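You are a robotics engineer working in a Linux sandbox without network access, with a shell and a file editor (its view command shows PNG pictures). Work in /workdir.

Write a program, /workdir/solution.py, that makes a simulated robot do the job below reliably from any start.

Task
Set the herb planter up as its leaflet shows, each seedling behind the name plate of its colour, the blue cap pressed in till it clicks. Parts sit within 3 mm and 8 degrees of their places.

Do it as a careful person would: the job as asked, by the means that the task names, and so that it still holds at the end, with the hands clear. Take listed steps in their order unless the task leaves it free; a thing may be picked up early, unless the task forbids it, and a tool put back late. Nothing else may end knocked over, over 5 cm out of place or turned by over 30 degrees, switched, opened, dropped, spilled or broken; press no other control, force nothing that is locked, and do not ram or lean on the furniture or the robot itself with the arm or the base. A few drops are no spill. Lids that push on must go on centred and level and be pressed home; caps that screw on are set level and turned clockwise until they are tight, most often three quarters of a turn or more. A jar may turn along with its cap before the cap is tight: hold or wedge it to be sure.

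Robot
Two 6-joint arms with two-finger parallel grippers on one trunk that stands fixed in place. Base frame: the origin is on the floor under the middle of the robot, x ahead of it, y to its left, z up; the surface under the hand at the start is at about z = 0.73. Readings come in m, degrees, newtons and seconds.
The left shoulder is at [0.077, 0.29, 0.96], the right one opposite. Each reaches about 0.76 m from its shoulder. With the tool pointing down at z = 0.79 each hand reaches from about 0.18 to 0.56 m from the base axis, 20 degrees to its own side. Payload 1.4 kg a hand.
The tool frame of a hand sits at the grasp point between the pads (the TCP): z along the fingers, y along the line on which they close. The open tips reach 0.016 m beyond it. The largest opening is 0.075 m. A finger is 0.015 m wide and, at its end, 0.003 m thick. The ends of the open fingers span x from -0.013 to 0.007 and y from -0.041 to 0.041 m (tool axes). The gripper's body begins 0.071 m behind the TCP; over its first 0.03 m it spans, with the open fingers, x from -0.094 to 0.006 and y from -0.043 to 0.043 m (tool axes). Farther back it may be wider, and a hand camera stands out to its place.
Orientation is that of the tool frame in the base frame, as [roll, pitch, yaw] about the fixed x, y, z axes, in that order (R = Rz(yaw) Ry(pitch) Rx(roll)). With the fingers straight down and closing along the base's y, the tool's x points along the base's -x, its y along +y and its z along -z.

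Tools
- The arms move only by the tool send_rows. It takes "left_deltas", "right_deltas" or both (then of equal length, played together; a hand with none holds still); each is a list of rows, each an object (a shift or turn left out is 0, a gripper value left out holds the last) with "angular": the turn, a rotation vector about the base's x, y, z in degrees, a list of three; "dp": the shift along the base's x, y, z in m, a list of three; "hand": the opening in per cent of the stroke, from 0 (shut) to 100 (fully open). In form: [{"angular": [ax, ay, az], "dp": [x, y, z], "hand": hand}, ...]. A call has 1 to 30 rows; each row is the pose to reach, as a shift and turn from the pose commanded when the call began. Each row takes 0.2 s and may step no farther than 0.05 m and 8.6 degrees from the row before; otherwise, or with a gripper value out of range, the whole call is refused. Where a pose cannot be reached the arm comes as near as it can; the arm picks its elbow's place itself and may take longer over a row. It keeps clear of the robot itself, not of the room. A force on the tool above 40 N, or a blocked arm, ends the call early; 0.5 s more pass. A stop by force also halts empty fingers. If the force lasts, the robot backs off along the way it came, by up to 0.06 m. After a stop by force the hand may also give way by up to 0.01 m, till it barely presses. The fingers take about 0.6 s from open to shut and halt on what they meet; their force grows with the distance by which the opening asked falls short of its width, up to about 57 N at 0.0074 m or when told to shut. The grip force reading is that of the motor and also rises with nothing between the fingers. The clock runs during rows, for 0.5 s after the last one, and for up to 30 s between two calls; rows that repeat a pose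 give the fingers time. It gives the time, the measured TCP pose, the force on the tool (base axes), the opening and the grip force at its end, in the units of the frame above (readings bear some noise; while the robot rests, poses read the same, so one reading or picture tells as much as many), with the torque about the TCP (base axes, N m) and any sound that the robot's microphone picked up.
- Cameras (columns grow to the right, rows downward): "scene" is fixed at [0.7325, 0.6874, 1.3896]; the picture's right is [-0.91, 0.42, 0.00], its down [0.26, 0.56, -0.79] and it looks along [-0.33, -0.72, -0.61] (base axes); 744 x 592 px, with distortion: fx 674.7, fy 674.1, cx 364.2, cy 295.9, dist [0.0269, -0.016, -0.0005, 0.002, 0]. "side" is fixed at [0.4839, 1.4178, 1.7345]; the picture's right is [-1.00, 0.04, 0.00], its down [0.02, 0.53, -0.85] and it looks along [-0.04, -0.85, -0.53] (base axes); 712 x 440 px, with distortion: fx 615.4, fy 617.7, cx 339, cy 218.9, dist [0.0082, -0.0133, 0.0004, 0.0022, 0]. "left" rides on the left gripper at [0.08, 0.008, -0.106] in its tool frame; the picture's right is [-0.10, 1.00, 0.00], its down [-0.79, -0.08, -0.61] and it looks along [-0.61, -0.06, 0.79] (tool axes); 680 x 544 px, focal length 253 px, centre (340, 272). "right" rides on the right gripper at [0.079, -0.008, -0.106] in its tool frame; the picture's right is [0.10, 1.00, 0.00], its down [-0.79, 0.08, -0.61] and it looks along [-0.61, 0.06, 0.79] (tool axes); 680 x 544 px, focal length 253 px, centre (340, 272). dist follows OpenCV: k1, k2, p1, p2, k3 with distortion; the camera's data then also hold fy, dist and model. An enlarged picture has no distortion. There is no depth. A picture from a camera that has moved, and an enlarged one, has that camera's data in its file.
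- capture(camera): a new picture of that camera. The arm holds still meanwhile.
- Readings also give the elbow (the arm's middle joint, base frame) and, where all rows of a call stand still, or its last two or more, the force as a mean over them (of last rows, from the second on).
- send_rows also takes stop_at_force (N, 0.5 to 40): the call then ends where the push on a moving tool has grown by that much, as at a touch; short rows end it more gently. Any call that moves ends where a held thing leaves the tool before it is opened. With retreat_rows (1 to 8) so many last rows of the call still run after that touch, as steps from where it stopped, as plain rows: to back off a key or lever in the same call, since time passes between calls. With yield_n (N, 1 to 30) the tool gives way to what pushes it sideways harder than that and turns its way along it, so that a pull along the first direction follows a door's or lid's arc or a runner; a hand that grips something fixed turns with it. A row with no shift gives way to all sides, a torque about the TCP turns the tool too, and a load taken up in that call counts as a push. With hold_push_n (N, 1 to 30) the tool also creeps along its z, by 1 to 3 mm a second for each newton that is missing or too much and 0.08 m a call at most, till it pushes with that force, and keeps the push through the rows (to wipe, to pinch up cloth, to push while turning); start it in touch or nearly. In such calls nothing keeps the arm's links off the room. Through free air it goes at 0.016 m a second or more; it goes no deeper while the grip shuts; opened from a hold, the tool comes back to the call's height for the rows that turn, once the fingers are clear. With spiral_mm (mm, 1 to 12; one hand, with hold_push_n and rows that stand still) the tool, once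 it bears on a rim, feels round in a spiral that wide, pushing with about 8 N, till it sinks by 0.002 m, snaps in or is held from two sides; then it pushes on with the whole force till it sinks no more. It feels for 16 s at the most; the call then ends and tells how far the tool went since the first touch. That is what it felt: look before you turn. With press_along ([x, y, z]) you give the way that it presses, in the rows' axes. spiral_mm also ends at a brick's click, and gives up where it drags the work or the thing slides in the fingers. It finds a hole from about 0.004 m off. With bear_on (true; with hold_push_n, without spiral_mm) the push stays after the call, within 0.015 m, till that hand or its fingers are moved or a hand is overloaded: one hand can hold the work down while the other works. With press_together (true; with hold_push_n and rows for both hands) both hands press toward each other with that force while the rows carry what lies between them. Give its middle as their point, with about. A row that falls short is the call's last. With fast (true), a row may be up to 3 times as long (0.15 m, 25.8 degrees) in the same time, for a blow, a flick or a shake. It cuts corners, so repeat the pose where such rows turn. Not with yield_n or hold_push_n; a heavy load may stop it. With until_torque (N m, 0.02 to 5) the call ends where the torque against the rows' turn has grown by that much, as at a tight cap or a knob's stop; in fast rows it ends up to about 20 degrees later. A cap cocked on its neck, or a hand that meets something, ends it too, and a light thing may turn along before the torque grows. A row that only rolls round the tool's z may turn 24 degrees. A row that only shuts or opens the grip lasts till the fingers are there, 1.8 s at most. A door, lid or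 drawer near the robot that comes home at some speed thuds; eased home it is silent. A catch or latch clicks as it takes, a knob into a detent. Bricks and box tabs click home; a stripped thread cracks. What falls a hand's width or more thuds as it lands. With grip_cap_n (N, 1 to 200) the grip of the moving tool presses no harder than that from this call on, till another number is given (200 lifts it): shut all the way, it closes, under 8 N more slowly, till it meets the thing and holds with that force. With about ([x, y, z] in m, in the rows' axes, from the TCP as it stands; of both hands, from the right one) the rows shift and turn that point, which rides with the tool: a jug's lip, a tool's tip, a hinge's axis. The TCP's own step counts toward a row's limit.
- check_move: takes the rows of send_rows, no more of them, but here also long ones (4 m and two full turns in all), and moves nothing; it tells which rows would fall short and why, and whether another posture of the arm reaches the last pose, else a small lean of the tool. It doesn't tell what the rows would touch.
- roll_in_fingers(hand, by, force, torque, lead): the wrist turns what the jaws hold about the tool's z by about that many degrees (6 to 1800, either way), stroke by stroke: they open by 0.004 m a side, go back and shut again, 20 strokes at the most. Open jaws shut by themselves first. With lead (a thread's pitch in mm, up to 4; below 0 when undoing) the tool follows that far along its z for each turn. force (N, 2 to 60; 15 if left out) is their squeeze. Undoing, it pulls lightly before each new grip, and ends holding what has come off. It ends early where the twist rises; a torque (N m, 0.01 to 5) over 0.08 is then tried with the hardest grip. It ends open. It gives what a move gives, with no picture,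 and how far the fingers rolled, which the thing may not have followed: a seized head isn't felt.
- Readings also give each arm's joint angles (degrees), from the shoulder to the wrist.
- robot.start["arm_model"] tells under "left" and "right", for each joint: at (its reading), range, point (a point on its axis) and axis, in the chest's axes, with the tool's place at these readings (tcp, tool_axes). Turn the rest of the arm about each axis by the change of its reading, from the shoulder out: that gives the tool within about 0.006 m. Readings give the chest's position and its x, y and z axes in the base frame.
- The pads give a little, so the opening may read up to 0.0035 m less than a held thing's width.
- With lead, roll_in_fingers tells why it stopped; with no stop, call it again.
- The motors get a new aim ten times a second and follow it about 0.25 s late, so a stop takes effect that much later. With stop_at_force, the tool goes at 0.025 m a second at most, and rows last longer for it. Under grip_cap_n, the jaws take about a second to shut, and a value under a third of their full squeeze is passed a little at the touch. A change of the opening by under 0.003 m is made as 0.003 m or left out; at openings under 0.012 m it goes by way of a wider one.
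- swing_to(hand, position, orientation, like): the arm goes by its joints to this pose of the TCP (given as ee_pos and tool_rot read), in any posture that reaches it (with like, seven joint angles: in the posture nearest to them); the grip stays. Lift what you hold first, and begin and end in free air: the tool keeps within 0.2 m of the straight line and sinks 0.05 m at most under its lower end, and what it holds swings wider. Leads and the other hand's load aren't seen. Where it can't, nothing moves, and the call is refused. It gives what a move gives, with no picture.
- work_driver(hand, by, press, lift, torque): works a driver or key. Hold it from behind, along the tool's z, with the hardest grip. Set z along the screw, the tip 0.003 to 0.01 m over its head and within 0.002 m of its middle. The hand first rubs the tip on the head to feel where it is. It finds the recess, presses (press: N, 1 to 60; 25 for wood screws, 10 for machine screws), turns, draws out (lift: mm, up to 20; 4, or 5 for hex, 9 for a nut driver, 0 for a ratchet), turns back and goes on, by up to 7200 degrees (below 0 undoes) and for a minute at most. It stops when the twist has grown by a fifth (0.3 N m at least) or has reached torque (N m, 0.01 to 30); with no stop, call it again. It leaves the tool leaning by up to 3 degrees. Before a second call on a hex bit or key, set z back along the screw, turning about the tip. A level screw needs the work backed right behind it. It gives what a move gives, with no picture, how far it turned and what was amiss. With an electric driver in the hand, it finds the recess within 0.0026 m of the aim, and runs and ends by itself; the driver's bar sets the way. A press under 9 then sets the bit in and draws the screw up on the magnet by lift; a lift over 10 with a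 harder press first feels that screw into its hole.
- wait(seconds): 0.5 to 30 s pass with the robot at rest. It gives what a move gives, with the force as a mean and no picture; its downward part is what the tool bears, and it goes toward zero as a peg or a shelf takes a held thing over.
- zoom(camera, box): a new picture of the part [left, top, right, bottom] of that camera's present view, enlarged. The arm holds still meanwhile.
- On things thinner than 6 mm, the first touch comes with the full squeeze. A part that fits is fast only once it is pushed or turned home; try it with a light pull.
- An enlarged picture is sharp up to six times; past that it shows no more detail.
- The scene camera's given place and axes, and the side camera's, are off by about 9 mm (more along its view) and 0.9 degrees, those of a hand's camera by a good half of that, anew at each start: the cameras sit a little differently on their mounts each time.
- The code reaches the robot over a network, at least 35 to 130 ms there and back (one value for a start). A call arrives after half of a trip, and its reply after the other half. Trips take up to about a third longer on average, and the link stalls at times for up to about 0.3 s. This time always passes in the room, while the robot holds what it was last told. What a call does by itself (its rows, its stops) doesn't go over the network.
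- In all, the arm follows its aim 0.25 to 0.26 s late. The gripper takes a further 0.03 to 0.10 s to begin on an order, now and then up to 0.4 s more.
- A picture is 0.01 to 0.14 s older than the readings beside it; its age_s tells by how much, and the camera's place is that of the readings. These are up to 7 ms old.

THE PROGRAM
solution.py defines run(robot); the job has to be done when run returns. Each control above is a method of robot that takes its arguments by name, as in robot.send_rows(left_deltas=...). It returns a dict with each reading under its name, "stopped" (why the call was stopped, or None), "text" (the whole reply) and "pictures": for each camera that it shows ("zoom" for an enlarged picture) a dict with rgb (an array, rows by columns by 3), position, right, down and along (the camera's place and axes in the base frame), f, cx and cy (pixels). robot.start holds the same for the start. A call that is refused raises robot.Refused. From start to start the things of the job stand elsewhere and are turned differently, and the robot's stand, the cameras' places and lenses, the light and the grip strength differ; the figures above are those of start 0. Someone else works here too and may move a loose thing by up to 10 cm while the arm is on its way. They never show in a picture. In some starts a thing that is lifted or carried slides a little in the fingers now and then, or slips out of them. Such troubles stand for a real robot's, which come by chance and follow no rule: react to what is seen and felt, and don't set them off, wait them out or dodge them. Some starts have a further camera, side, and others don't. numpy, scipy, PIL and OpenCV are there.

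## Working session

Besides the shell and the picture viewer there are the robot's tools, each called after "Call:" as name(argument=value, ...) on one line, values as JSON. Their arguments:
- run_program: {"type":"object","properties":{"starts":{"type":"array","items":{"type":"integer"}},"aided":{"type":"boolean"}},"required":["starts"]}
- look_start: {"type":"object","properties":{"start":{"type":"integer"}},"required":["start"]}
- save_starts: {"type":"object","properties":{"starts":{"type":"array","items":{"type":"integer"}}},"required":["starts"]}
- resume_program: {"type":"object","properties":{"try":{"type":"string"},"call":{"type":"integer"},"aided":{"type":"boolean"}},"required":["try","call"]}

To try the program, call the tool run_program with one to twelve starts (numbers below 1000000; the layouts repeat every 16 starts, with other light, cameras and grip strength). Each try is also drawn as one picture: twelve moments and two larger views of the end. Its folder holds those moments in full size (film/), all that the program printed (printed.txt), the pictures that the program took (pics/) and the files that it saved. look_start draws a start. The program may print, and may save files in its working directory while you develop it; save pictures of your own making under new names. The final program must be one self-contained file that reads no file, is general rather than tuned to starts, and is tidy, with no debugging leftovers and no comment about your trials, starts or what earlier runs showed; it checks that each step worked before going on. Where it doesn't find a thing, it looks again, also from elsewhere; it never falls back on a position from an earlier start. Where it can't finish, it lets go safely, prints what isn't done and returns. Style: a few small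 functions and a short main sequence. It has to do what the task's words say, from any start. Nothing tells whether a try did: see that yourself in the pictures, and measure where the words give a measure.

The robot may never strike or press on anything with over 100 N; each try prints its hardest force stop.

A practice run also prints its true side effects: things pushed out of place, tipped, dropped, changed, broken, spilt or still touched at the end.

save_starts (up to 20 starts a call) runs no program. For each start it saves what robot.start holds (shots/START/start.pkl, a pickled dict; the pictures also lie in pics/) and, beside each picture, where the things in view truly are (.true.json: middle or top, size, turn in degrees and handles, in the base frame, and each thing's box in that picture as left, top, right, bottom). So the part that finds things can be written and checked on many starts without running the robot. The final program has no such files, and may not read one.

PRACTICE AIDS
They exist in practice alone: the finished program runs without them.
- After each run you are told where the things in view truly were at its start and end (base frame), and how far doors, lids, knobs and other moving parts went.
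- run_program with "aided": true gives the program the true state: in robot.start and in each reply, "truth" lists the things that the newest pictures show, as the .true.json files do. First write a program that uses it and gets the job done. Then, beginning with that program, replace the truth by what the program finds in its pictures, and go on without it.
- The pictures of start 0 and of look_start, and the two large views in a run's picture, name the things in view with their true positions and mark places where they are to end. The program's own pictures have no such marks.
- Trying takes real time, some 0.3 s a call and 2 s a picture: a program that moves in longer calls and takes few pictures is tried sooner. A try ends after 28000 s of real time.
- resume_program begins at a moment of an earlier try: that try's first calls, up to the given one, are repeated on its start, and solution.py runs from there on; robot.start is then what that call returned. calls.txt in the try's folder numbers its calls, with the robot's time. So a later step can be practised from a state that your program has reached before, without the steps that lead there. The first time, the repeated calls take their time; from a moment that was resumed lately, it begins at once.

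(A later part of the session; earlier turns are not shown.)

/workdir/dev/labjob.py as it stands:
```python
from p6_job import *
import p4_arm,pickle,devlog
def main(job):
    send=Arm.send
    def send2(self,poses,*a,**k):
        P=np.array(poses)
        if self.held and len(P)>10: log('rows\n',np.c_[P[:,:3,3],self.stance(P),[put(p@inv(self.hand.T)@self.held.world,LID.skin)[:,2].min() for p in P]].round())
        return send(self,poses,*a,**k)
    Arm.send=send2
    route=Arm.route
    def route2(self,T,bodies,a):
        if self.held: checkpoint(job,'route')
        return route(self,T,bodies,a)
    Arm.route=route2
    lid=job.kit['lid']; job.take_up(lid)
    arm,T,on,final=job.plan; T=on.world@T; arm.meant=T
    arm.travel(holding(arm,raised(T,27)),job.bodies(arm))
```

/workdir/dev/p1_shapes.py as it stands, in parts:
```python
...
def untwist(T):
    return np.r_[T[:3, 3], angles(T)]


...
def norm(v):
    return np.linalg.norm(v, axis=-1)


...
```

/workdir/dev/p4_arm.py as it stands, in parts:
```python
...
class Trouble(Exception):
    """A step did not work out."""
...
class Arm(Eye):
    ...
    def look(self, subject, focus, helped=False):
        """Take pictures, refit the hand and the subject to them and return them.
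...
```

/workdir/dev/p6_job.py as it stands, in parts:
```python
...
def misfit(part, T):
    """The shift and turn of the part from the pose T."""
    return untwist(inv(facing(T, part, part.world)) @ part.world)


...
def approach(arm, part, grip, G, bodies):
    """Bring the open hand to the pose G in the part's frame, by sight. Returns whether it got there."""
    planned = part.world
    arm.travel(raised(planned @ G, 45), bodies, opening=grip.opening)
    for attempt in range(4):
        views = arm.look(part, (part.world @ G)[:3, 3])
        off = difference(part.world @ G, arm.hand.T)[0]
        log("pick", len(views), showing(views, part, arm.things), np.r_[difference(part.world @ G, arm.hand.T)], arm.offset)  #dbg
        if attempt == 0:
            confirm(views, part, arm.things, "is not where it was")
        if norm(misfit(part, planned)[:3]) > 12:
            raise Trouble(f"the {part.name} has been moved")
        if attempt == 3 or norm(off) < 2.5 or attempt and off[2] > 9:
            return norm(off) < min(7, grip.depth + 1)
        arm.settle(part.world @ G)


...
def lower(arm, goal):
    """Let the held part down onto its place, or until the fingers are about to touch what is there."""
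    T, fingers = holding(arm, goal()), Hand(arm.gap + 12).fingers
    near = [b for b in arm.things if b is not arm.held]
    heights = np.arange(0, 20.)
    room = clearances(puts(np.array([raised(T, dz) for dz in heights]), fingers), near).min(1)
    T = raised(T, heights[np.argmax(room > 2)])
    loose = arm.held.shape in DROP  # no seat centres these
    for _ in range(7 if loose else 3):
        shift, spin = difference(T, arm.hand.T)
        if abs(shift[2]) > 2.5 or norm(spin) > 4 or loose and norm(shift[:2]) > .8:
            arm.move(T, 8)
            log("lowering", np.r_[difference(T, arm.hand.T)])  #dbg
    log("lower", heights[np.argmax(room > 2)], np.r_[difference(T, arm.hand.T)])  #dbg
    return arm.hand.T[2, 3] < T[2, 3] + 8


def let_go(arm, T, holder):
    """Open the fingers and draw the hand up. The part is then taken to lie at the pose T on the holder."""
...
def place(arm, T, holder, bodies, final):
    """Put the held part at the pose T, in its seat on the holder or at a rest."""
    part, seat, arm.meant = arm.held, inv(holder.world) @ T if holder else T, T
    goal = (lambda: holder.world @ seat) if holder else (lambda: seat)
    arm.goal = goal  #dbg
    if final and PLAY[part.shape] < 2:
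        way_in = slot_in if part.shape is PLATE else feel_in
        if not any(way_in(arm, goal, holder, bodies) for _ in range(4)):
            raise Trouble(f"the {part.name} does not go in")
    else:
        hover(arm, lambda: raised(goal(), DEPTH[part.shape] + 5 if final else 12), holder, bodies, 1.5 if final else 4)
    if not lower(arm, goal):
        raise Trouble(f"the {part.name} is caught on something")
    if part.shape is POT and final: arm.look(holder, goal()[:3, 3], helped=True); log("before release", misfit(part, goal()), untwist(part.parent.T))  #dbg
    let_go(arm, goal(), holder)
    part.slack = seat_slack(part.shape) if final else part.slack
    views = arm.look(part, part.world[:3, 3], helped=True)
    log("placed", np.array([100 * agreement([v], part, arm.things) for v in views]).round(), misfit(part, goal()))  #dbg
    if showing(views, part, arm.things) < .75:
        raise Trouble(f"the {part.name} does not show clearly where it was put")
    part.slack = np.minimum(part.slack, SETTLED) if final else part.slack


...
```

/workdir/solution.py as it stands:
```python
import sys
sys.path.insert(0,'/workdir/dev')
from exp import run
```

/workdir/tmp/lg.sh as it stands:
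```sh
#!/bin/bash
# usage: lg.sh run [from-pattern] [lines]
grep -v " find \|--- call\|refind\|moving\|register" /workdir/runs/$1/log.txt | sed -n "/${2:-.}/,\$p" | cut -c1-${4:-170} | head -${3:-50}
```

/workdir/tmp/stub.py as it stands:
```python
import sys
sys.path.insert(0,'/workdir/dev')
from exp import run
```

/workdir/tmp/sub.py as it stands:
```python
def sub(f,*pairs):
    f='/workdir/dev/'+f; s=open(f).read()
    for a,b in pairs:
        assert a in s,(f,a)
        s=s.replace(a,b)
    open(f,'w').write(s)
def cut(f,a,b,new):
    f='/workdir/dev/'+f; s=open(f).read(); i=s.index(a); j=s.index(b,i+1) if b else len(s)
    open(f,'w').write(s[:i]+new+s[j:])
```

Call:
resume_program(try="059_start263", call=199)

```text
start 263: the program crashed; ended at 256 s after 31 calls; force stops 0; side effects: none; picture: runs/064_start263/film.png
truly, at the start (base frame, m): planter lid middle [0.646, -0.062, 0.738], turned 89.0 degrees; growing cup middle [0.475, 0.21, 0.752], turned 129.0 degrees; basil seedling middle [0.492, -0.219, 0.772], turned -115.0 degrees; basil name plate middle [0.336, -0.005, 0.754], turned -81.0 degrees; growing cup middle [0.569, 0.176, 0.752], turned 0.0 degrees; chives seedling middle [0.577, -0.16, 0.772], turned 90.0 degrees; chives name plate middle [0.312, 0.143, 0.754], turned -81.0 degrees; growing cup middle [0.494, 0.303, 0.752], turned 16.0 degrees; thyme seedling middle [0.402, -0.17, 0.772], turned -99.0 degrees; thyme name plate middle [0.324, 0.069, 0.754], turned -81.0 degrees; dipstick middle [0.299, -0.096, 0.77], turned -67.0 degrees; filler cap middle [0.382, -0.241, 0.74], turned -48.0 degrees; dipstick block middle [0.299, -0.096, 0.744], turned -67.0 degrees; planter trough middle [0.446, 0.01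, 0.761], turned -90.0 degrees; label rack middle [0.324, 0.069, 0.738], turned -81.0 degrees; plum jar middle [0.37, 0.405, 0.753], turned -108.0 degrees
truly, at the end (base frame, m): planter lid middle [0.638, -0.065, 0.738], turned 89.0 degrees; growing cup middle [0.475, 0.21, 0.752], turned 129.0 degrees; basil seedling middle [0.492, -0.219, 0.772], turned -115.0 degrees; basil name plate middle [0.406, 0.102, 0.756], turned -91.0 degrees; growing cup middle [0.569, 0.176, 0.752], turned 0.0 degrees; chives seedling middle [0.577, -0.16, 0.772], turned 90.0 degrees; chives name plate middle [0.406, 0.038, 0.756], turned -90.0 degrees; growing cup middle [0.494, 0.303, 0.752], turned 16.0 degrees; thyme seedling middle [0.402, -0.17, 0.772], turned -99.0 degrees; thyme name plate middle [0.406, -0.026, 0.756], turned -90.0 degrees; dipstick middle [0.299, -0.096, 0.77], turned -67.0 degrees; filler cap middle [0.382, -0.241, 0.74], turned -48.0 degrees; planter trough middle [0.446, 0.01, 0.761], turned -90.0 degrees; planter leaflet middle [0.803, 0.051, 0.863], turned -92.0 degrees; plum jar middle [0.37, 0.405, 0.753], turned -108.0 degrees; lemon jar middle [0.455, 0.405, 0.753], turned -90.0 degrees
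Traceback (most recent call last):
  File "/workdir/dev/exp.py", line 13, in run
    import labjob; return labjob.main(job)
                          ~~~~~~~~~~~^^^^^
  File "/workdir/dev/labjob.py", line 15, in main
    lid=job.kit['lid']; job.take_up(lid)
                        ~~~~~~~~~~~^^^^^
  File "/workdir/dev/p6_job.py", line 388, in take_up
    arm.move(raised(arm.hand.T, 45))
    ~~~~~~~~^^^^^^^^^^^^^^^^^^^^^^^^
  File "/workdir/dev/p4_arm.py", line 164, in move
    self.follow(blend(self.hand.T, T), step, **options)
    ~~~~~~~~~~~^^^^^^^^^^^^^^^^^^^^^^^^^^^^^^^^^^^^^^^^
  File "/workdir/dev/p4_arm.py", line 154, in follow
    reply = self.send(poses[:30], **options)
  File "/workdir/dev/labjob.py", line 8, in send2
    return send(self,poses,*a,**k)
  File "/workdir/dev/p4_arm.py", line 148, in send
    raise Trouble(f"the {part.name} slipped out of the fingers")
p4_arm.Trouble: the lid slipped out of the fingers
```

```bash
cd /workdir; head -12 runs/064_start263/log.txt | cut -c1-250
```

```text
[0 7s] lid right rest width 22 depth 7 [ 17.9 575.6 -45.1 154.4   8.8  16.7] [ 28.1 507.3   9.7 158.  -18.7 -32. ]
[0 12s] route 4 2 3.49 1033.81
[0 15s] moving [-2.2 -1.2 -4.4 -0.3  0.5  0.3]
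[0 18s] help True
[0 18s] moving [-0.7 -0.6 -0.6 -0.1  0.1  0.2]
[1 25s] pick 5 1.06 [-16.   -3.4  43.9  -1.6   0.2  -0.4] [ 1.2 -7.8  0.8 -2.8  2.   0.4]
[2 28s] pick 2 1.02 [-7.5 -2.6  2.4  0.1  0.1  0.4] [ 1.1 -9.2  1.7 -2.7  1.8  0.3]
[3 32s] pick 2 1.02 [-3.2 -1.6 -0.8 -0.1 -0.2  0.7] [ 1.1 -8.8  1.5 -2.8  1.8  0.3]
[3 34s] moving [ 2.3  0.4  2.3  0.3 -0.3  0.3]
[4 35s] pick 2 1.02 [-2.4 -1.2  0.1  0.4 -0.1  0.4] [ 1.1 -9.1  1.4 -2.8  1.9  0.3]
[4 38s] held 20.20 1.04 [ 0.  -0.2  0.   0.4 -0.   0.2]
[4 39s]   ! stopped in row 6 (right hand): the held thing left the tool; the commanded pose is now the measured one stopped in row 6 (right hand): the held thing left the tool; the commanded pose is now the measured one []
```

```bash
cd /workdir; rm dev/labjob.py dev/resume.txt; for r in 059_start271 059_start261 059_start269 059_start263; do echo $r; tmp/lg.sh $r "\] [a-z]* seedling " 80 200 | grep "final\|before\|placed\|lower \|\] end" | head -13| sed 's/.*\] end.*dipstick/end/' | cut -c1-130; grep "\] end" runs/$r/log.txt | sed 's/.*cup 1/cup 1/' | cut -c1-400; done
```

```text
059_start271
[75 921s] basil seedling left final width 32 depth 9 [-62.7 516.3  -8.5 149.   -0.3  -3.5] [-28.3 498.2  30.3 148.9   5.    5.4]
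[82 976s] lower 3.00 [ 0.3  0.5 -0.8  0.   0.1  0.3]
[83 981s] before release [-1.  -0.   2.2  0.6  0.2 -0. ] [ 1.3 -1.   2.5  0.4  0.6  0.3]
[84 990s] placed [ 90. 105. 102. 100.  89.] [-0.8 -0.1 -0.2  0.4  0.1 -0. ]
[84 991s] thyme seedling right final width 32 depth 9 [ 36.8 314.9  -1.7 169.5  -0.4   0.8] [ 31.5 468.5  37.3 169.4  -1.2  -4.4]
[88 1038s] lower 7.00 [ 0.2 -0.  -0.7  0.1  0.1  0. ]
[89 1044s] before release [ 0.3  0.1  5.7  0.5  0.3 -0. ] [ 0.2  0.3 -0.2 -0.1 -0.2  0.1]
[90 1054s] placed [105. 105.  97. 100.  96.] [ 0.4 -0.  -0.1  0.4  0.3  0. ]
[90 1055s] chives seedling right final width 32 depth 9 [ 14.2 322.7   0.8 160.8  -0.1   2.1] [ 33.2 503.   39.8 160.7  -1.5  -2.7
[94 1101s] lower 7.00 [ 0.5  0.6  0.4  0.4 -0.3  0.4]
[95 1109s] before release [ 2.2 -0.8  7.7  0.4 -0.1  0. ] [ 0.4 -0.4 -0.1 -0.7  0.7  0.2]
[96 1120s] placed [103. 106. 105. 102.  88.] [ 1.5 -0.5 -0.1  0.3  0.3 -0. ]
[97 1133s] end basil plate [ 1.4  0.7 -0.6  0.7  0.1  0.3] chives plate [-0.1 -0.1 -0.8  0.7 -0.1  0.4] thyme plate [ 0.3 -0.1 -0.
cup 1 [-1.2  0.1  0.1  0.2  0.5 -0. ] cup 2 [ 0.2  0.2  0.1 -0.1  0.4  0. ] cup 3 [-0.7 -0.5  0.1 -0.1  0.5 -0. ] basil seedling [-0.7  0.2  1.1  0.7 -0.  -0. ] chives seedling [ 1.7 -0.5  1.   0.3  0.2 -0. ] thyme seedling [ 0.  -0.   0.7  0.4  0.4  0. ]
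059_start261
[95 1245s] thyme seedling right final width 32 depth 9 [  7.4 533.7 -26.4 143.1   4.6   3.3] [ 22.9 508.4  12.7 142.8  -1.   -3. ]
[100 1312s] lower 6.00 [ 0.4 -0.5 -1.6 -0.1 -0.1  0.2]
[101 1321s] before release [-0.1 -2.   3.5 -0.4  0.2  0. ] [ 0.1  0.6 -0.6  0.   0.  -0.1]
[102 1333s] placed [102. 105. 105.  96. 105.] [ 1.4 -1.5  0.  -0.   0.1  0. ]
[102 1334s] basil seedling right final width 32 depth 9 [  7.9 553.3 -41.2 132.2  -3.4  -4.8] [ 34.2 443.4  -1.7 132.2  -1.6  -3.2
[106 1376s] lower 6.00 [ 0.5 -0.3 -0.5  0.   0.   0.2]
[107 1383s] before release [-0.2 -1.2  5.5 -0.3  0.6  0. ] [-0.3 -0.8 -0.6 -0.1  1.   0.1]
[108 1395s] placed [ 93.  99. 105.  80.  99.] [ 0.1 -1.2 -0.1 -0.1  0.4 -0. ]
[108 1396s] chives seedling left final width 32 depth 9 [-26.2 563.8 -49.2 120.4  -2.7  -0.8] [-46.9 528.9 -10.  149.2 -53.9 -55.9
[114 1468s] lower 4.00 [ 1.3 -2.2  3.8 -0.5 -0.2 -0.1]
[115 1475s] before release [-2.  -2.1  8.  -0.5  0.3  0. ] [-1.5 -0.8 -0.2  1.1 -0.5  1. ]
[116 1484s] placed [ 97.  99. 102.  91.  96.] [-1.5 -1.6 -0.   0.   0.2  0. ]
[117 1496s] end basil plate [ 0.4  0.  -0.6 -0.1  0.8 -1.5] chives plate [-0.2  0.1 -0.6  0.3  0.4 -0.8] thyme plate [ 0.4  0.1 -0
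cup 1 [ 0.6 -0.5 -0.1 -0.5 -0.   0. ] cup 2 [ 0.4 -1.1  0.1 -0.5  0.   0. ] cup 3 [ 1.   0.1  0.2 -0.4 -0.  -0. ] basil seedling [ 0.6 -0.8  0.6  0.2  0.1  0. ] chives seedling [-1.3 -1.4  0.5 -0.1  0.3 -0. ] thyme seedling [ 0.9 -1.4  0.6  0.1  0.6  0. ]
059_start269
[91 1097s] basil seedling left final width 32 depth 9 [-64.5 507.6  -6.7 144.8  -1.6   2.6] [-30.4 484.6  32.7 144.8  -2.7   0.9]
[95 1148s] lower 4.00 [-0.5 -0.3 -1.1  0.  -0.1  0.2]
[96 1154s] before release [ 0.5  0.1  3.7  0.1  0.  -0. ] [ 1.5 -0.3  2.4  0.1 -0.3 -0. ]
[97 1166s] placed [ 83. 102. 103. 105.  92.] [ 0.5 -0.2 -0.2  0.2  0.2  0. ]
[97 1167s] thyme seedling right final width 32 depth 9 [ 32.8 327.1  -2.7 170.8   0.7   0.7] [ 31.4 474.9  36.6 170.7   0.5  -0.7]
[102 1241s] lower 8.00 [-0.1  0.8  2.   0.   0.2  0.2]
[103 1249s] before release [ 0.2 -0.1  9.7 -0.1  0.5  0. ] [-0.1 -0.7 -0.6  0.   0.1  0.3]
[104 1260s] placed [106. 106. 105. 105.  91.] [ 0.3  0.   0.  -0.   0.2 -0. ]
[104 1261s] chives seedling right final width 32 depth 9 [ 19.8 311.8  -0.3 161.5  -0.2   0.1] [ 33.3 504.5  39.1 161.3   0.2   1.
[108 1306s] lower 5.00 [ 0.1  0.1 -0.9  0.  -0.1  0.2]
[109 1313s] before release [ 0.6  0.   4.7 -0.   0.1  0. ] [ 0.1  0.2 -0.1 -0.2  0.2  0.1]
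[110 1324s] placed [103. 105. 103. 105.  74.] [ 0.8  0.1 -0.   0.1  0.1  0. ]
[111 1334s] end basil plate [ 0.1 -0.4 -0.8 -0.4 -0.2  0.5] chives plate [ 0.2 -0.2 -0.7 -0.6 -0.5  0.3] thyme plate [ 0.3  0.3  0
cup 1 [-0.1 -0.3  0.2  0.2  0.1 -0. ] cup 2 [0.5 0.1 0.2 0.1 0.2 0. ] cup 3 [ 0.4  0.6  0.2  0.3  0.3 -0. ] basil seedling [ 0.6 -0.1  1.   0.3  0.2 -0. ] chives seedling [ 1.   0.3  1.1  0.3  0.1 -0. ] thyme seedling [ 0.2  0.1  0.9  0.2  0.3 -0. ]
059_start263
[66 840s] thyme seedling right final width 32 depth 9 [ 20.3 366.   -6.7 165.6  -2.   -3. ] [ 36.9 466.3  32.8 165.5  -0.6   1.4]
[70 879s] lower 6.00 [ 0.7 -0.   1.8 -0.1 -0.1  0.2]
[71 886s] before release [ 0.5 -0.5  7.4 -0.2  0.4  0. ] [-0.2 -0.1 -0.4 -0.2  0.6  0.1]
[72 895s] placed [106. 106. 105.  nan 103.] [ 0.2 -0.1 -0.  -0.   0.3 -0. ]
[72 896s] basil seedling right final width 32 depth 9 [  9.  408.3  -6.2 157.7  -2.8  -1.9] [ 48.5 499.4  33.4 157.7  -1.4   1.3]
[76 932s] lower 6.00 [ 0.6  0.2  0.6  0.2 -0.1  0.2]
[77 937s] before release [ 0.5 -0.5  6.8 -0.2  0.3  0. ] [ 0.1  0.  -0.6  0.1  0.1 -0. ]
[78 946s] placed [ 94. 105. 105.  nan 105.] [ 0.4 -0.6 -0.1  0.1  0.1  0. ]
cup 1 [ 0.3  0.4  0.6 -0.4 -0.  -0. ] cup 2 [ 0.5  0.1  0.4 -0.1  0.   0. ] cup 3 [-0.9 -0.6  0.5 -0.3  0.4  0. ] basil seedling [-2.5 -0.1 -0.3 -1.1  3.4 -0. ] thyme seedling [ 0.8 -2.8 -0.9 -3.7 -0.8  0. ]
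```

```bash
cd /workdir; tmp/lg.sh 059_start261 "\] chives seedling " 22 200; for r in 059_start271 059_start261 059_start269 059_start263; do grep -h "lowering\|\] lower " runs/$r/log.txt | sed 's/^\[[0-9]* [0-9]*s\] //' | awk '{ if ($1=="lowering") {n++; s=s" | "$0} else { if (n>=4) print s; n=0; s=""} }' | sed 's/lowering//g' | sed -E 's/\[ *([-0-9.]+) +([-0-9.]+) +([-0-9.]+) +[^]]*\]/\1,\2,\3/g'; done
```

```text
[108 1396s] chives seedling left final width 32 depth 9 [-26.2 563.8 -49.2 120.4  -2.7  -0.8] [-46.9 528.9 -10.  149.2 -53.9 -55.9]
[109 1405s] pick 2 1.08 [-7.4 -1.7 42.2 -0.3  0.8 -1.7] [ 1.4  3.  -6.3  2.7  3.   0.2]
[110 1409s] pick 2 1.06 [ 1.5  2.5 -1.2 -0.1 -0.4  0.1] [ 1.5  2.4 -6.9  2.4  3.   0.3]
[111 1414s] pick 2 1.07 [-0.3 -0.1 -0.5 -0.1  0.1 -0. ] [ 1.5  2.4 -7.5  2.4  3.   0.3]
[111 1418s] held 31.20 0.81 [-0.1 -0.5  0.   0.2 -0.1 -0.2]
[112 1435s] hover [ 2.1  4.2 18.   0.9 -0.7 -2. ] 1.06 [106. 105. 108. 102. 100.] [-1.7 -0.8 -0.3  1.  -0.5  1.1]
[113 1447s] hover [ 2.9  0.1  4.9 -0.5 -0.4  0.1] 1.05 [104. 107. 108.  99. 100.] [-1.6 -0.8 -0.1  1.  -0.5  1. ]
[114 1457s] hover [ 0.2  0.6  0.2 -0.   0.4  0.1] 1.05 [ 98. 101. 108. 102.  99.] [-1.6 -0.9 -0.1  1.  -0.5  1.1]
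[114 1460s] lowering [ 0.3 -2.   1.1 -0.1 -0.3  0.2]
[114 1462s] lowering [ 0.1 -0.  -3.5  0.2 -0.3  0.4]
[114 1463s] lowering [ 1.2  1.1 -1.6 -0.  -0.6  0.4]
[114 1464s] lowering [ 1.3  0.5  0.9 -0.1 -0.6  0.4]
[114 1465s] lowering [ 0.8  0.2  1.4 -0.1  0.  -0. ]
[114 1466s] lowering [-1.1  0.8 -0.4  0.2  0.3 -0.2]
[114 1468s] lowering [ 1.3 -2.2  3.8 -0.5 -0.2 -0.1]
[114 1468s] lower 4.00 [ 1.3 -2.2  3.8 -0.5 -0.2 -0.1]
[115 1475s] before release [-2.  -2.1  8.  -0.5  0.3  0. ] [-1.5 -0.8 -0.2  1.1 -0.5  1. ]
[116 1484s] placed [ 97.  99. 102.  91.  96.] [-1.5 -1.6 -0.   0.   0.2  0. ]
[117 1496s] end basil plate [ 0.4  0.  -0.6 -0.1  0.8 -1.5] chives plate [-0.2  0.1 -0.6  0.3  0.4 -0.8] thyme plate [ 0.4  0.1 -0.  -0.1  0.3 -0.4] lid [ 0.8 -0.   0.1  0.   0.1 -0.1] cap [ 0.1 -0.2 
 |  -1.2,-0.4,2.9 |  0.6,0.8,-0.4 |  1.4,-1.6,-0.6 |  1.8,-0.6,-0.5 |  -0.6,0.1,-2.1
 |  0.1,-0.2,2.6 |  1.7,-0.8,-0.6 |  -0.4,-0.,-2.6 |  0.7,0.7,-2.2 |  0.2,-0.8,-0.7 |  -0.3,0.7,-0.1
 |  -1.1,1.9,-0.3 |  2.5,1.6,1.1 |  0.8,-0.8,-1. |  0.4,-0.5,-1.6
 |  0.3,-2.,1.1 |  0.1,-0.,-3.5 |  1.2,1.1,-1.6 |  1.3,0.5,0.9 |  0.8,0.2,1.4 |  -1.1,0.8,-0.4 |  1.3,-2.2,3.8
 |  0.8,-0.,0.6 |  0.8,-0.8,-0.4 |  1.3,-0.3,-0.1 |  0.4,-0.5,-0.3
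 |  1.5,-0.7,4.1 |  -0.4,0.9,-1.1 |  -0.7,0.7,-1.8 |  1.2,-0.7,0.6 |  0.5,-1.2,1.4 |  -1.2,1.,-1.4 |  -0.4,1.1,-0.7
```

```bash
cd /workdir/tmp; python3 - <<'E'
from sub import *
cut('p6_job.py','''    if not lower(arm, goal):
        raise Trouble(f"the {part.name} is caught''','    let_go(arm, goal(), holder)','''    for attempt in range(4):
        if not lower(arm, goal):
            raise Trouble(f"the {part.name} is caught on something")
        if not final or part.shape not in DROP:
            break
        arm.look(holder, goal()[:3, 3], helped=True)
        log("before release", misfit(part, goal()), untwist(part.parent.T))  #dbg
        if norm(misfit(part, goal())[:2]) < 1 + attempt / 3:
            break
''')
sub('p6_job.py',("  # no seat centres these\n","\n"),('''    """Put the held part at the pose T, in its seat on the holder or at a rest."""''','''    """Put the held part at the pose T, in its seat on the holder or at a rest.

    The loose seats of cups and seedlings do not centre them, so these are looked at again before they are let go.
    """'''))
E
grep -n "SEATED = " -A2 ../dev/p6_job.py; cp stub.py ../solution.py; ls ../dev
```

```text
9:SEATED = {PLATE: (5, 2.5, 5), LID: (5, 2, 1.5), CAP: (2.5, 2.2, 6), STICK: (3, 3, 7), CUP: (3.5, 3.5, 7),
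10-          POT: (4, 4, 7)}
11-
__pycache__
base.py
dbg.py
devlog.py
exp.py
exp_main.py
geo.py
head.txt
lab.py
p1_shapes.py
p2_fit.py
p3_reach.py
p4_arm.py
p5_find.py
p6_job.py
trials.txt
vis.py
```

Call:
run_program(starts=[279,277,285,287,275,278,282,273])

```text
start 279: the program ran to its end; ended at 747 s after 746 calls; force stops 1, the hardest at 40 N; side effects: none; picture: runs/065_start279/film.png
truly, at the start (base frame, m): planter lid middle [0.647, -0.061, 0.738], turned 89.0 degrees; growing cup middle [0.475, 0.211, 0.752], turned 129.0 degrees; basil seedling middle [0.492, -0.219, 0.772], turned -115.0 degrees; basil name plate middle [0.336, -0.005, 0.754], turned -81.0 degrees; growing cup middle [0.569, 0.176, 0.752], turned 0.0 degrees; chives seedling middle [0.577, -0.16, 0.772], turned 90.0 degrees; chives name plate middle [0.312, 0.143, 0.754], turned -81.0 degrees; growing cup middle [0.494, 0.303, 0.752], turned 16.0 degrees; thyme seedling middle [0.402, -0.17, 0.772], turned -99.0 degrees; thyme name plate middle [0.324, 0.069, 0.754], turned -81.0 degrees; dipstick middle [0.299, -0.096, 0.77], turned -67.0 degrees; filler cap middle [0.382, -0.241, 0.74], turned -48.0 degrees; dipstick block middle [0.299, -0.096, 0.744], turned -67.0 degrees; planter trough middle [0.446, 0.01, 0.761], turned -90.0 degrees; label rack middle [0.324, 0.069, 0.738], turned -81.0 degrees; plum jar middle [0.37, 0.405, 0.753], turned -108.0 degrees
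truly, at the end (base frame, m): planter lid middle [0.461, 0.011, 0.793], turned -90.0 degrees; growing cup middle [0.462, -0.025, 0.787], turned 105.0 degrees; basil seedling middle [0.461, 0.103, 0.811], turned -79.0 degrees; basil name plate middle [0.406, 0.102, 0.756], turned -91.0 degrees; growing cup middle [0.462, 0.039, 0.787], turned -72.0 degrees; chives seedling middle [0.461, 0.039, 0.811], turned 114.0 degrees; chives name plate middle [0.407, 0.039, 0.756], turned -90.0 degrees; growing cup middle [0.46, 0.102, 0.787], turned -68.0 degrees; thyme seedling middle [0.461, -0.026, 0.811], turned -87.0 degrees; thyme name plate middle [0.407, -0.025, 0.756], turned -90.0 degrees; dipstick middle [0.461, -0.105, 0.783], turned -6.0 degrees; filler cap middle [0.461, -0.075, 0.804], turned -5.0 degrees; plum jar middle [0.37, 0.405, 0.753], turned -108.0 degrees; lemon jar middle [0.455, 0.405, 0.753], turned -90.0 degrees; cherry jar middle [0.37, 0.49, 0.753], turned -117.0 degrees; wooden tray middle [0.46, -0.42, 0.747], turned -90.0 degrees
The planter is set up.

start 277: the program ran to its end; ended at 975 s after 885 calls; force stops 0; side effects: none; picture: runs/065_start277/film.png
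truly, at the start (base frame, m): planter lid middle [0.488, 0.14, 0.738], turned -136.0 degrees; growing cup middle [0.32, -0.002, 0.752], turned -160.0 degrees; basil seedling middle [0.702, -0.198, 0.772], turned -37.0 degrees; basil name plate middle [0.509, -0.192, 0.754], turned -41.0 degrees; growing cup middle [0.48, 0.243, 0.752], turned -37.0 degrees; chives seedling middle [0.786, -0.102, 0.772], turned -20.0 degrees; chives name plate middle [0.396, -0.093, 0.754], turned -41.0 degrees; growing cup middle [0.359, 0.132, 0.752], turned 147.0 degrees; thyme seedling middle [0.656, -0.238, 0.772], turned -130.0 degrees; thyme name plate middle [0.453, -0.143, 0.754], turned -41.0 degrees; dipstick middle [0.546, -0.275, 0.77], turned -62.0 degrees; filler cap middle [0.622, -0.324, 0.74], turned -32.0 degrees; plum jar middle [0.223, 0.159, 0.753], turned -63.0 degrees; label rack middle [0.453, -0.143, 0.738], turned -41.0 degrees; lemon jar middle [0.283, 0.219, 0.753], turned -45.0 degrees; cherry jar middle [0.163, 0.219, 0.753], turned -72.0 degrees
truly, at the end (base frame, m): planter lid middle [0.567, -0.056, 0.793], turned -45.0 degrees; growing cup middle [0.592, -0.081, 0.787], turned 167.0 degrees; basil seedling middle [0.503, 0.009, 0.811], turned -13.0 degrees; basil name plate middle [0.464, -0.028, 0.756], turned -45.0 degrees; growing cup middle [0.503, 0.009, 0.787], turned -72.0 degrees; chives seedling middle [0.548, -0.036, 0.811], turned 54.0 degrees; chives name plate middle [0.509, -0.073, 0.756], turned -45.0 degrees; growing cup middle [0.548, -0.036, 0.787], turned 123.0 degrees; thyme seedling middle [0.593, -0.082, 0.811], turned -105.0 degrees; thyme name plate middle [0.554, -0.119, 0.756], turned -46.0 degrees; dipstick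 middle [0.649, -0.138, 0.783], turned -62.0 degrees; filler cap middle [0.627, -0.117, 0.804], turned -33.0 degrees; address label middle [0.403, 0.389, 0.805], turned -45.0 degrees; fig jar middle [0.343, 0.279, 0.753], turned -27.0 degrees; lime jar middle [0.283, 0.339, 0.753], turned -36.0 degrees; label feeder middle [0.421, 0.407, 0.767], turned -45.0 degrees
The planter is set up.

start 285: the program ran to its end; ended at 1665 s after 1310 calls; force stops 0; side effects: none; picture: runs/065_start285/film.png
truly, at the start (base frame, m): planter lid middle [0.585, -0.151, 0.738], turned 36.0 degrees; growing cup middle [0.599, 0.225, 0.752], turned -54.0 degrees; basil seedling middle [0.317, -0.216, 0.772], turned -138.0 degrees; basil name plate middle [0.366, 0.035, 0.754], turned -137.0 degrees; growing cup middle [0.695, 0.111, 0.752], turned -116.0 degrees; chives seedling middle [0.368, -0.192, 0.772], turned -148.0 degrees; chives name plate middle [0.475, 0.138, 0.754], turned -137.0 degrees; growing cup middle [0.747, 0.019, 0.752], turned 21.0 degrees; thyme seedling middle [0.319, -0.135, 0.772], turned -150.0 degrees; thyme name plate middle [0.421, 0.087, 0.754], turned -137.0 degrees; dipstick middle [0.272, -0.048, 0.77], turned -130.0 degrees; filler cap middle [0.246, -0.138, 0.74], turned -155.0 degrees; dipstick block middle [0.272, -0.048, 0.744], turned -130.0 degrees; label rack middle [0.421, 0.087, 0.738], turned -137.0 degrees; planter trough middle [0.464, -0.026, 0.761], turned -135.0 degrees; wooden tray middle [0.17, -0.339, 0.747], turned -135.0 degrees
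truly, at the end (base frame, m): planter lid middle [0.474, -0.036, 0.793], turned -135.0 degrees; growing cup middle [0.539, 0.029, 0.787], turned -66.0 degrees; basil seedling middle [0.539, 0.028, 0.811], turned -114.0 degrees; basil name plate middle [0.501, 0.068, 0.756], turned -136.0 degrees; growing cup middle [0.494, -0.017, 0.787], turned -117.0 degrees; chives seedling middle [0.391, -0.251, 0.746], turned -159.0 degrees; chives name plate middle [0.455, 0.022, 0.756], turned -135.0 degrees; growing cup middle [0.449, -0.062, 0.787], turned -8.0 degrees; thyme seedling middle [0.449, -0.061, 0.811], turned -151.0 degrees; thyme name plate middle [0.41, -0.023, 0.756], turned -135.0 degrees; dipstick middle [0.393, -0.118, 0.783], turned -142.0 degrees; filler cap middle [0.413, -0.097, 0.804], turned 145.0 degrees; dipstick block middle [0.273, -0.046, 0.744], turned -130.0 degrees; label rack middle [0.421, 0.087, 0.738], turned -137.0 degrees; wooden tray middle [0.17, -0.339, 0.747], turned -135.0 degrees; planter trough middle [0.464, -0.026, 0.761], turned -135.0 degrees
Looking again, as the chives seedling is not where it was.
Looking again, as the chives seedling is not to be seen.
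Looking again, as the chives seedling is not to be seen.
Looking again, as the chives seedling is not to be seen.
Looking again, as the chives seedling is not to be seen.
Looking again, as the chives seedling is not to be seen.
Looking again, as the chives seedling is not to be seen.
Looking again, as the chives seedling is not to be seen.
Looking again, as the chives seedling is not to be seen.
Looking again, as the chives seedling is not to be seen.
Looking again, as the chives seedling is not to be seen.
Looking again, as the chives seedling is not to be seen.
Looking again, as the chives seedling is not to be seen.
Looking again, as the chives seedling is not to be seen.
Looking again, as the chives seedling is not to be seen.
Looking again, as the chives seedling is not to be seen.
Looking again, as the chives seedling is not to be seen.
Looking again, as the chives seedling is not to be seen.
Looking again, as the chives seedling is not to be seen.
Not seen in place: chives seedling.

start 287: the program ran to its end; ended at 846 s after 828 calls; force stops 0; side effects: none; picture: runs/065_start287/film.png
truly, at the start (base frame, m): planter lid middle [0.593, -0.086, 0.738], turned -144.0 degrees; growing cup middle [0.541, 0.181, 0.752], turned 42.0 degrees; basil seedling middle [0.32, -0.205, 0.772], turned -107.0 degrees; basil name plate middle [0.355, 0.014, 0.754], turned -126.0 degrees; growing cup middle [0.773, 0.079, 0.752], turned -21.0 degrees; chives seedling middle [0.388, -0.218, 0.772], turned 148.0 degrees; chives name plate middle [0.442, 0.136, 0.754], turned -126.0 degrees; growing cup middle [0.606, 0.213, 0.752], turned 44.0 degrees; thyme seedling middle [0.301, -0.119, 0.772], turned -156.0 degrees; thyme name plate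 middle [0.398, 0.075, 0.754], turned -126.0 degrees; dipstick middle [0.288, -0.032, 0.77], turned -137.0 degrees; filler cap middle [0.225, -0.115, 0.74], turned -26.0 degrees; dipstick block middle [0.288, -0.032, 0.744], turned -137.0 degrees; label rack middle [0.398, 0.075, 0.738], turned -126.0 degrees; planter trough middle [0.464, -0.026, 0.761], turned -135.0 degrees; wooden tray middle [0.17, -0.339, 0.747], turned -135.0 degrees
truly, at the end (base frame, m): planter lid middle [0.474, -0.036, 0.793], turned -135.0 degrees; growing cup middle [0.539, 0.028, 0.787], turned 30.0 degrees; basil seedling middle [0.539, 0.03, 0.811], turned -71.0 degrees; basil name plate middle [0.501, 0.068, 0.756], turned -136.0 degrees; growing cup middle [0.448, -0.062, 0.787], turned 1.0 degrees; chives seedling middle [0.494, -0.017, 0.811], turned 173.0 degrees; chives name plate middle [0.455, 0.022, 0.756], turned -135.0 degrees; growing cup middle [0.493, -0.017, 0.787], turned 41.0 degrees; thyme seedling middle [0.449, -0.061, 0.811], turned -156.0 degrees; thyme name plate middle [0.41, -0.023, 0.756], turned -135.0 degrees; dipstick middle [0.393, -0.118, 0.783], turned -149.0 degrees; filler cap middle [0.413, -0.097, 0.804], turned -87.0 degrees; wooden tray middle [0.17, -0.339, 0.747], turned -135.0 degrees; label rack middle [0.399, 0.075, 0.738], turned -126.0 degrees; dipstick block middle [0.29, -0.031, 0.744], turned -137.0 degrees; planter trough middle [0.464, -0.026, 0.761], turned -135.0 degrees
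The planter is set up.

start 275: the program ran to its end; ended at 906 s after 900 calls; force stops 0; side effects: none; picture: runs/065_start275/film.png
truly, at the start (base frame, m): planter lid middle [0.583, 0.15, 0.738], turned -46.0 degrees; growing cup middle [0.295, 0.153, 0.752], turned -88.0 degrees; basil seedling middle [0.712, -0.113, 0.772], turned -75.0 degrees; basil name plate middle [0.467, -0.102, 0.754], turned -45.0 degrees; growing cup middle [0.413, 0.315, 0.752], turned -113.0 degrees; chives seedling middle [0.753, -0.066, 0.772], turned -87.0 degrees; chives name plate middle [0.361, 0.003, 0.754], turned -45.0 degrees; growing cup middle [0.739, 0.132, 0.752], turned 137.0 degrees; thyme seedling middle [0.609, -0.131, 0.772], turned -30.0 degrees; thyme name plate middle [0.414, -0.05, 0.754], turned -45.0 degrees; dipstick middle [0.521, -0.165, 0.77], turned -30.0 degrees; filler cap middle [0.52, -0.082, 0.74], turned -34.0 degrees; label rack middle [0.414, -0.05, 0.738], turned -45.0 degrees; dipstick block middle [0.521, -0.165, 0.744], turned -30.0 degrees; plum jar middle [0.187, 0.265, 0.753], turned -63.0 degrees; planter trough middle [0.52, 0.04, 0.761], turned -45.0 degrees
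truly, at the end (base frame, m): planter lid middle [0.531, 0.05, 0.793], turned -45.0 degrees; growing cup middle [0.557, 0.025, 0.787], turned -63.0 degrees; basil seedling middle [0.466, 0.114, 0.811], turned -27.0 degrees; basil name plate middle [0.428, 0.076, 0.756], turned -45.0 degrees; growing cup middle [0.466, 0.114, 0.787], turned -160.0 degrees; chives seedling middle [0.512, 0.07, 0.811], turned -22.0 degrees; chives name plate middle [0.472, 0.031, 0.756], turned -45.0 degrees; growing cup middle [0.511, 0.069, 0.787], turned 99.0 degrees; thyme seedling middle [0.557, 0.024, 0.811], turned -6.0 degrees; thyme name plate middle [0.518, -0.014, 0.756], turned -45.0 degrees; dipstick middle [0.614, -0.032, 0.783], turned -18.0 degrees; filler cap middle [0.592, -0.011, 0.804], turned -27.0 degrees; address label middle [0.368, 0.495, 0.805], turned -45.0 degrees; fig jar middle [0.308, 0.385, 0.753], turned -27.0 degrees; lemon jar middle [0.247, 0.325, 0.753], turned -45.0 degrees; lime jar middle [0.247, 0.445, 0.753], turned -36.0 degrees
The planter is set up.

start 278: the program ran to its end; ended at 672 s after 665 calls; force stops 0; side effects: none; picture: runs/065_start278/film.png
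truly, at the start (base frame, m): planter lid middle [0.552, -0.113, 0.738], turned -135.0 degrees; growing cup middle [0.648, 0.101, 0.752], turned -77.0 degrees; basil seedling middle [0.354, -0.185, 0.772], turned -158.0 degrees; basil name plate middle [0.347, 0.024, 0.754], turned -136.0 degrees; growing cup middle [0.737, 0.028, 0.752], turned 91.0 degrees; chives seedling middle [0.471, -0.287, 0.772], turned -118.0 degrees; chives name plate middle [0.455, 0.128, 0.754], turned -136.0 degrees; growing cup middle [0.61, -0.162, 0.752], turned 64.0 degrees; thyme seedling middle [0.257, -0.15, 0.772], turned 76.0 degrees; thyme name plate middle [0.401, 0.076, 0.754], turned -136.0 degrees; dipstick middle [0.27, -0.032, 0.77], turned -129.0 degrees; filler cap middle [0.2, -0.069, 0.74], turned -115.0 degrees; dipstick block middle [0.27, -0.032, 0.744], turned -129.0 degrees; planter trough middle [0.464, -0.026, 0.761], turned -135.0 degrees; label rack middle [0.401, 0.076, 0.738], turned -136.0 degrees; wooden tray middle [0.17, -0.339, 0.747], turned -135.0 degrees
truly, at the end (base frame, m): planter lid middle [0.474, -0.036, 0.793], turned -135.0 degrees; growing cup middle [0.449, -0.061, 0.787], turned -67.0 degrees; basil seedling middle [0.538, 0.029, 0.811], turned -122.0 degrees; basil name plate middle [0.501, 0.068, 0.756], turned -135.0 degrees; growing cup middle [0.493, -0.016, 0.787], turned 115.0 degrees; chives seedling middle [0.495, -0.016, 0.811], turned -89.0 degrees; chives name plate middle [0.455, 0.022, 0.756], turned -135.0 degrees; growing cup middle [0.538, 0.029, 0.787], turned 99.0 degrees; thyme seedling middle [0.448, -0.062, 0.811], turned 35.0 degrees; thyme name plate middle [0.41, -0.023, 0.756], turned -135.0 degrees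; dipstick middle [0.393, -0.118, 0.783], turned -141.0 degrees; filler cap middle [0.413, -0.097, 0.804], turned -163.0 degrees; wooden tray middle [0.17, -0.339, 0.747], turned -135.0 degrees; label rack middle [0.402, 0.076, 0.738], turned -137.0 degrees; dipstick block middle [0.272, -0.029, 0.744], turned -129.0 degrees; planter trough middle [0.464, -0.026, 0.761], turned -135.0 degrees
The planter is set up.

start 282: the program ran to its end; ended at 658 s after 655 calls; force stops 0; side effects: none; picture: runs/065_start282/film.png
truly, at the start (base frame, m): planter lid middle [0.672, 0.112, 0.738], turned 135.0 degrees; growing cup middle [0.265, 0.153, 0.752], turned -84.0 degrees; basil seedling middle [0.702, -0.122, 0.772], turned 90.0 degrees; basil name plate middle [0.441, -0.088, 0.754], turned -62.0 degrees; growing cup middle [0.376, 0.159, 0.752], turned -45.0 degrees; chives seedling middle [0.718, -0.027, 0.772], turned -141.0 degrees; chives name plate middle [0.371, 0.044, 0.754], turned -62.0 degrees; growing cup middle [0.396, 0.291, 0.752], turned 10.0 degrees; thyme seedling middle [0.624, -0.107, 0.772], turned 152.0 degrees; thyme name plate middle [0.406, -0.022, 0.754], turned -62.0 degrees; dipstick middle [0.538, -0.114, 0.77], turned -75.0 degrees; filler cap middle [0.593, -0.222, 0.74], turned -19.0 degrees; lemon jar middle [0.247, 0.325, 0.753], turned -45.0 degrees; plum jar middle [0.187, 0.265, 0.753], turned -63.0 degrees; label rack middle [0.406, -0.022, 0.738], turned -62.0 degrees; planter trough middle [0.52, 0.04, 0.761], turned -45.0 degrees
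truly, at the end (base frame, m): planter lid middle [0.531, 0.05, 0.793], turned -45.0 degrees; growing cup middle [0.556, 0.025, 0.787], turned -35.0 degrees; basil seedling middle [0.465, 0.116, 0.811], turned 114.0 degrees; basil name plate middle [0.427, 0.076, 0.756], turned -45.0 degrees; growing cup middle [0.511, 0.07, 0.787], turned -69.0 degrees; chives seedling middle [0.511, 0.07, 0.811], turned -130.0 degrees; chives name plate middle [0.472, 0.031, 0.756], turned -45.0 degrees; growing cup middle [0.466, 0.116, 0.787], turned -39.0 degrees; thyme seedling middle [0.556, 0.025, 0.811], turned 164.0 degrees; thyme name plate middle [0.518, -0.014, 0.756], turned -44.0 degrees; dipstick middle [0.613, -0.033, 0.783], turned -72.0 degrees; filler cap middle [0.591, -0.01, 0.804], turned 4.0 degrees; address label middle [0.368, 0.495, 0.805], turned -45.0 degrees; fig jar middle [0.308, 0.385, 0.753], turned -27.0 degrees; lemon jar middle [0.247, 0.325, 0.753], turned -45.0 degrees; lime jar middle [0.247, 0.445, 0.753], turned -36.0 degrees
The planter is set up.

start 273: the program ran to its end; ended at 719 s after 680 calls; force stops 0; side effects: none; picture: runs/065_start273/film.png
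truly, at the start (base frame, m): planter lid middle [0.686, 0.042, 0.738], turned 134.0 degrees; growing cup middle [0.226, 0.096, 0.752], turned -73.0 degrees; basil seedling middle [0.63, -0.11, 0.772], turned -76.0 degrees; basil name plate middle [0.4, -0.103, 0.754], turned -57.0 degrees; growing cup middle [0.303, 0.157, 0.752], turned -87.0 degrees; chives seedling middle [0.722, -0.089, 0.772], turned -65.0 degrees; chives name plate middle [0.319, 0.024, 0.754], turned -57.0 degrees; growing cup middle [0.461, 0.215, 0.752], turned -85.0 degrees; thyme seedling middle [0.57, -0.162, 0.772], turned -67.0 degrees; thyme name plate middle [0.36, -0.04, 0.754], turned -57.0 degrees; dipstick middle [0.497, -0.14, 0.77], turned -22.0 degrees; filler cap middle [0.512, -0.232, 0.74], turned -10.0 degrees; label rack middle [0.36, -0.04, 0.738], turned -57.0 degrees; lemon jar middle [0.212, 0.29, 0.753], turned -45.0 degrees; plum jar middle [0.152, 0.23, 0.753], turned -63.0 degrees; dipstick block middle [0.497, -0.14, 0.744], turned -22.0 degrees
truly, at the end (base frame, m): planter lid middle [0.496, 0.014, 0.793], turned -45.0 degrees; growing cup middle [0.521, -0.012, 0.787], turned 142.0 degrees; basil seedling middle [0.431, 0.079, 0.811], turned -76.0 degrees; basil name plate middle [0.393, 0.041, 0.756], turned -45.0 degrees; growing cup middle [0.476, 0.034, 0.787], turned -88.0 degrees; chives seedling middle [0.476, 0.034, 0.811], turned -53.0 degrees; chives name plate middle [0.436, -0.004, 0.756], turned -45.0 degrees; growing cup middle [0.43, 0.079, 0.787], turned -121.0 degrees; thyme seedling middle [0.521, -0.012, 0.811], turned -43.0 degrees; thyme name plate middle [0.483, -0.049, 0.756], turned -45.0 degrees; dipstick middle [0.578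, -0.068, 0.783], turned -10.0 degrees; filler cap middle [0.556, -0.047, 0.804], turned 11.0 degrees; address label middle [0.332, 0.46, 0.805], turned -45.0 degrees; fig jar middle [0.272, 0.35, 0.753], turned -27.0 degrees; lemon jar middle [0.212, 0.29, 0.753], turned -45.0 degrees; label feeder middle [0.351, 0.478, 0.767], turned -45.0 degrees
The planter is set up.
```

```bash
cd /workdir; ls; ls runs | tail -12; wc -l dev/*; ls runs/065_start285 | head -50; cat runs/065_start285/printed.txt | head -40
```

```text
dev
pics
runs
shots
solution.py
start0
tmp
061_start263
062_start263
063_start263
064_start263
065_start273
065_start275
065_start277
065_start278
065_start279
065_start282
065_start285
065_start287
      0 dev/__pycache__
     33 dev/base.py
     23 dev/dbg.py
     59 dev/devlog.py
     17 dev/exp.py
     12 dev/exp_main.py
     83 dev/geo.py
      7 dev/head.txt
     15 dev/lab.py
    250 dev/p1_shapes.py
    313 dev/p2_fit.py
    160 dev/p3_reach.py
    276 dev/p4_arm.py
    164 dev/p5_find.py
    475 dev/p6_job.py
      1 dev/trials.txt
     98 dev/vis.py
   1986 total
calls.txt
cp1022.pkl
cp1051.pkl
cp1080.pkl
cp1110.pkl
cp1137.pkl
cp1166.pkl
cp1195.pkl
cp1224.pkl
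cp1254.pkl
cp1284.pkl
cp141.pkl
cp18.pkl
cp194.pkl
cp237.pkl
cp299.pkl
cp322.pkl
cp384.pkl
cp431.pkl
cp477.pkl
cp528.pkl
cp574.pkl
cp642.pkl
cp700.pkl
cp750.pkl
cp789.pkl
cp819.pkl
cp82.pkl
cp847.pkl
cp877.pkl
cp906.pkl
cp935.pkl
cp965.pkl
cp993.pkl
film
film.png
log.txt
o001.jpg
o002.jpg
o003.jpg
o004.jpg
o005.jpg
o006.jpg
o007.jpg
o008.jpg
o009.jpg
o010.jpg
o011.jpg
o012.jpg
o013.jpg
Looking again, as the chives seedling is not where it was.
Looking again, as the chives seedling is not to be seen.
Looking again, as the chives seedling is not to be seen.
Looking again, as the chives seedling is not to be seen.
Looking again, as the chives seedling is not to be seen.
Looking again, as the chives seedling is not to be seen.
Looking again, as the chives seedling is not to be seen.
Looking again, as the chives seedling is not to be seen.
Looking again, as the chives seedling is not to be seen.
Looking again, as the chives seedling is not to be seen.
Looking again, as the chives seedling is not to be seen.
Looking again, as the chives seedling is not to be seen.
Looking again, as the chives seedling is not to be seen.
Looking again, as the chives seedling is not to be seen.
Looking again, as the chives seedling is not to be seen.
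Looking again, as the chives seedling is not to be seen.
Looking again, as the chives seedling is not to be seen.
Looking again, as the chives seedling is not to be seen.
Looking again, as the chives seedling is not to be seen.
Not seen in place: chives seedling.wc: dev/__pycache__: Is a directory
```

```bash
cd /workdir; cat tmp/lg.sh; grep -n "" runs/065_start285/log.txt | wc -l; grep -n "stopped in" runs/065_start279/log.txt runs/065_start285/log.txt
```

```text
#!/bin/bash
# usage: lg.sh run [from-pattern] [lines]
grep -v " find \|--- call\|refind\|moving\|register" /workdir/runs/$1/log.txt | sed -n "/${2:-.}/,\$p" | cut -c1-${4:-170} | head -${3:-50}
603
```

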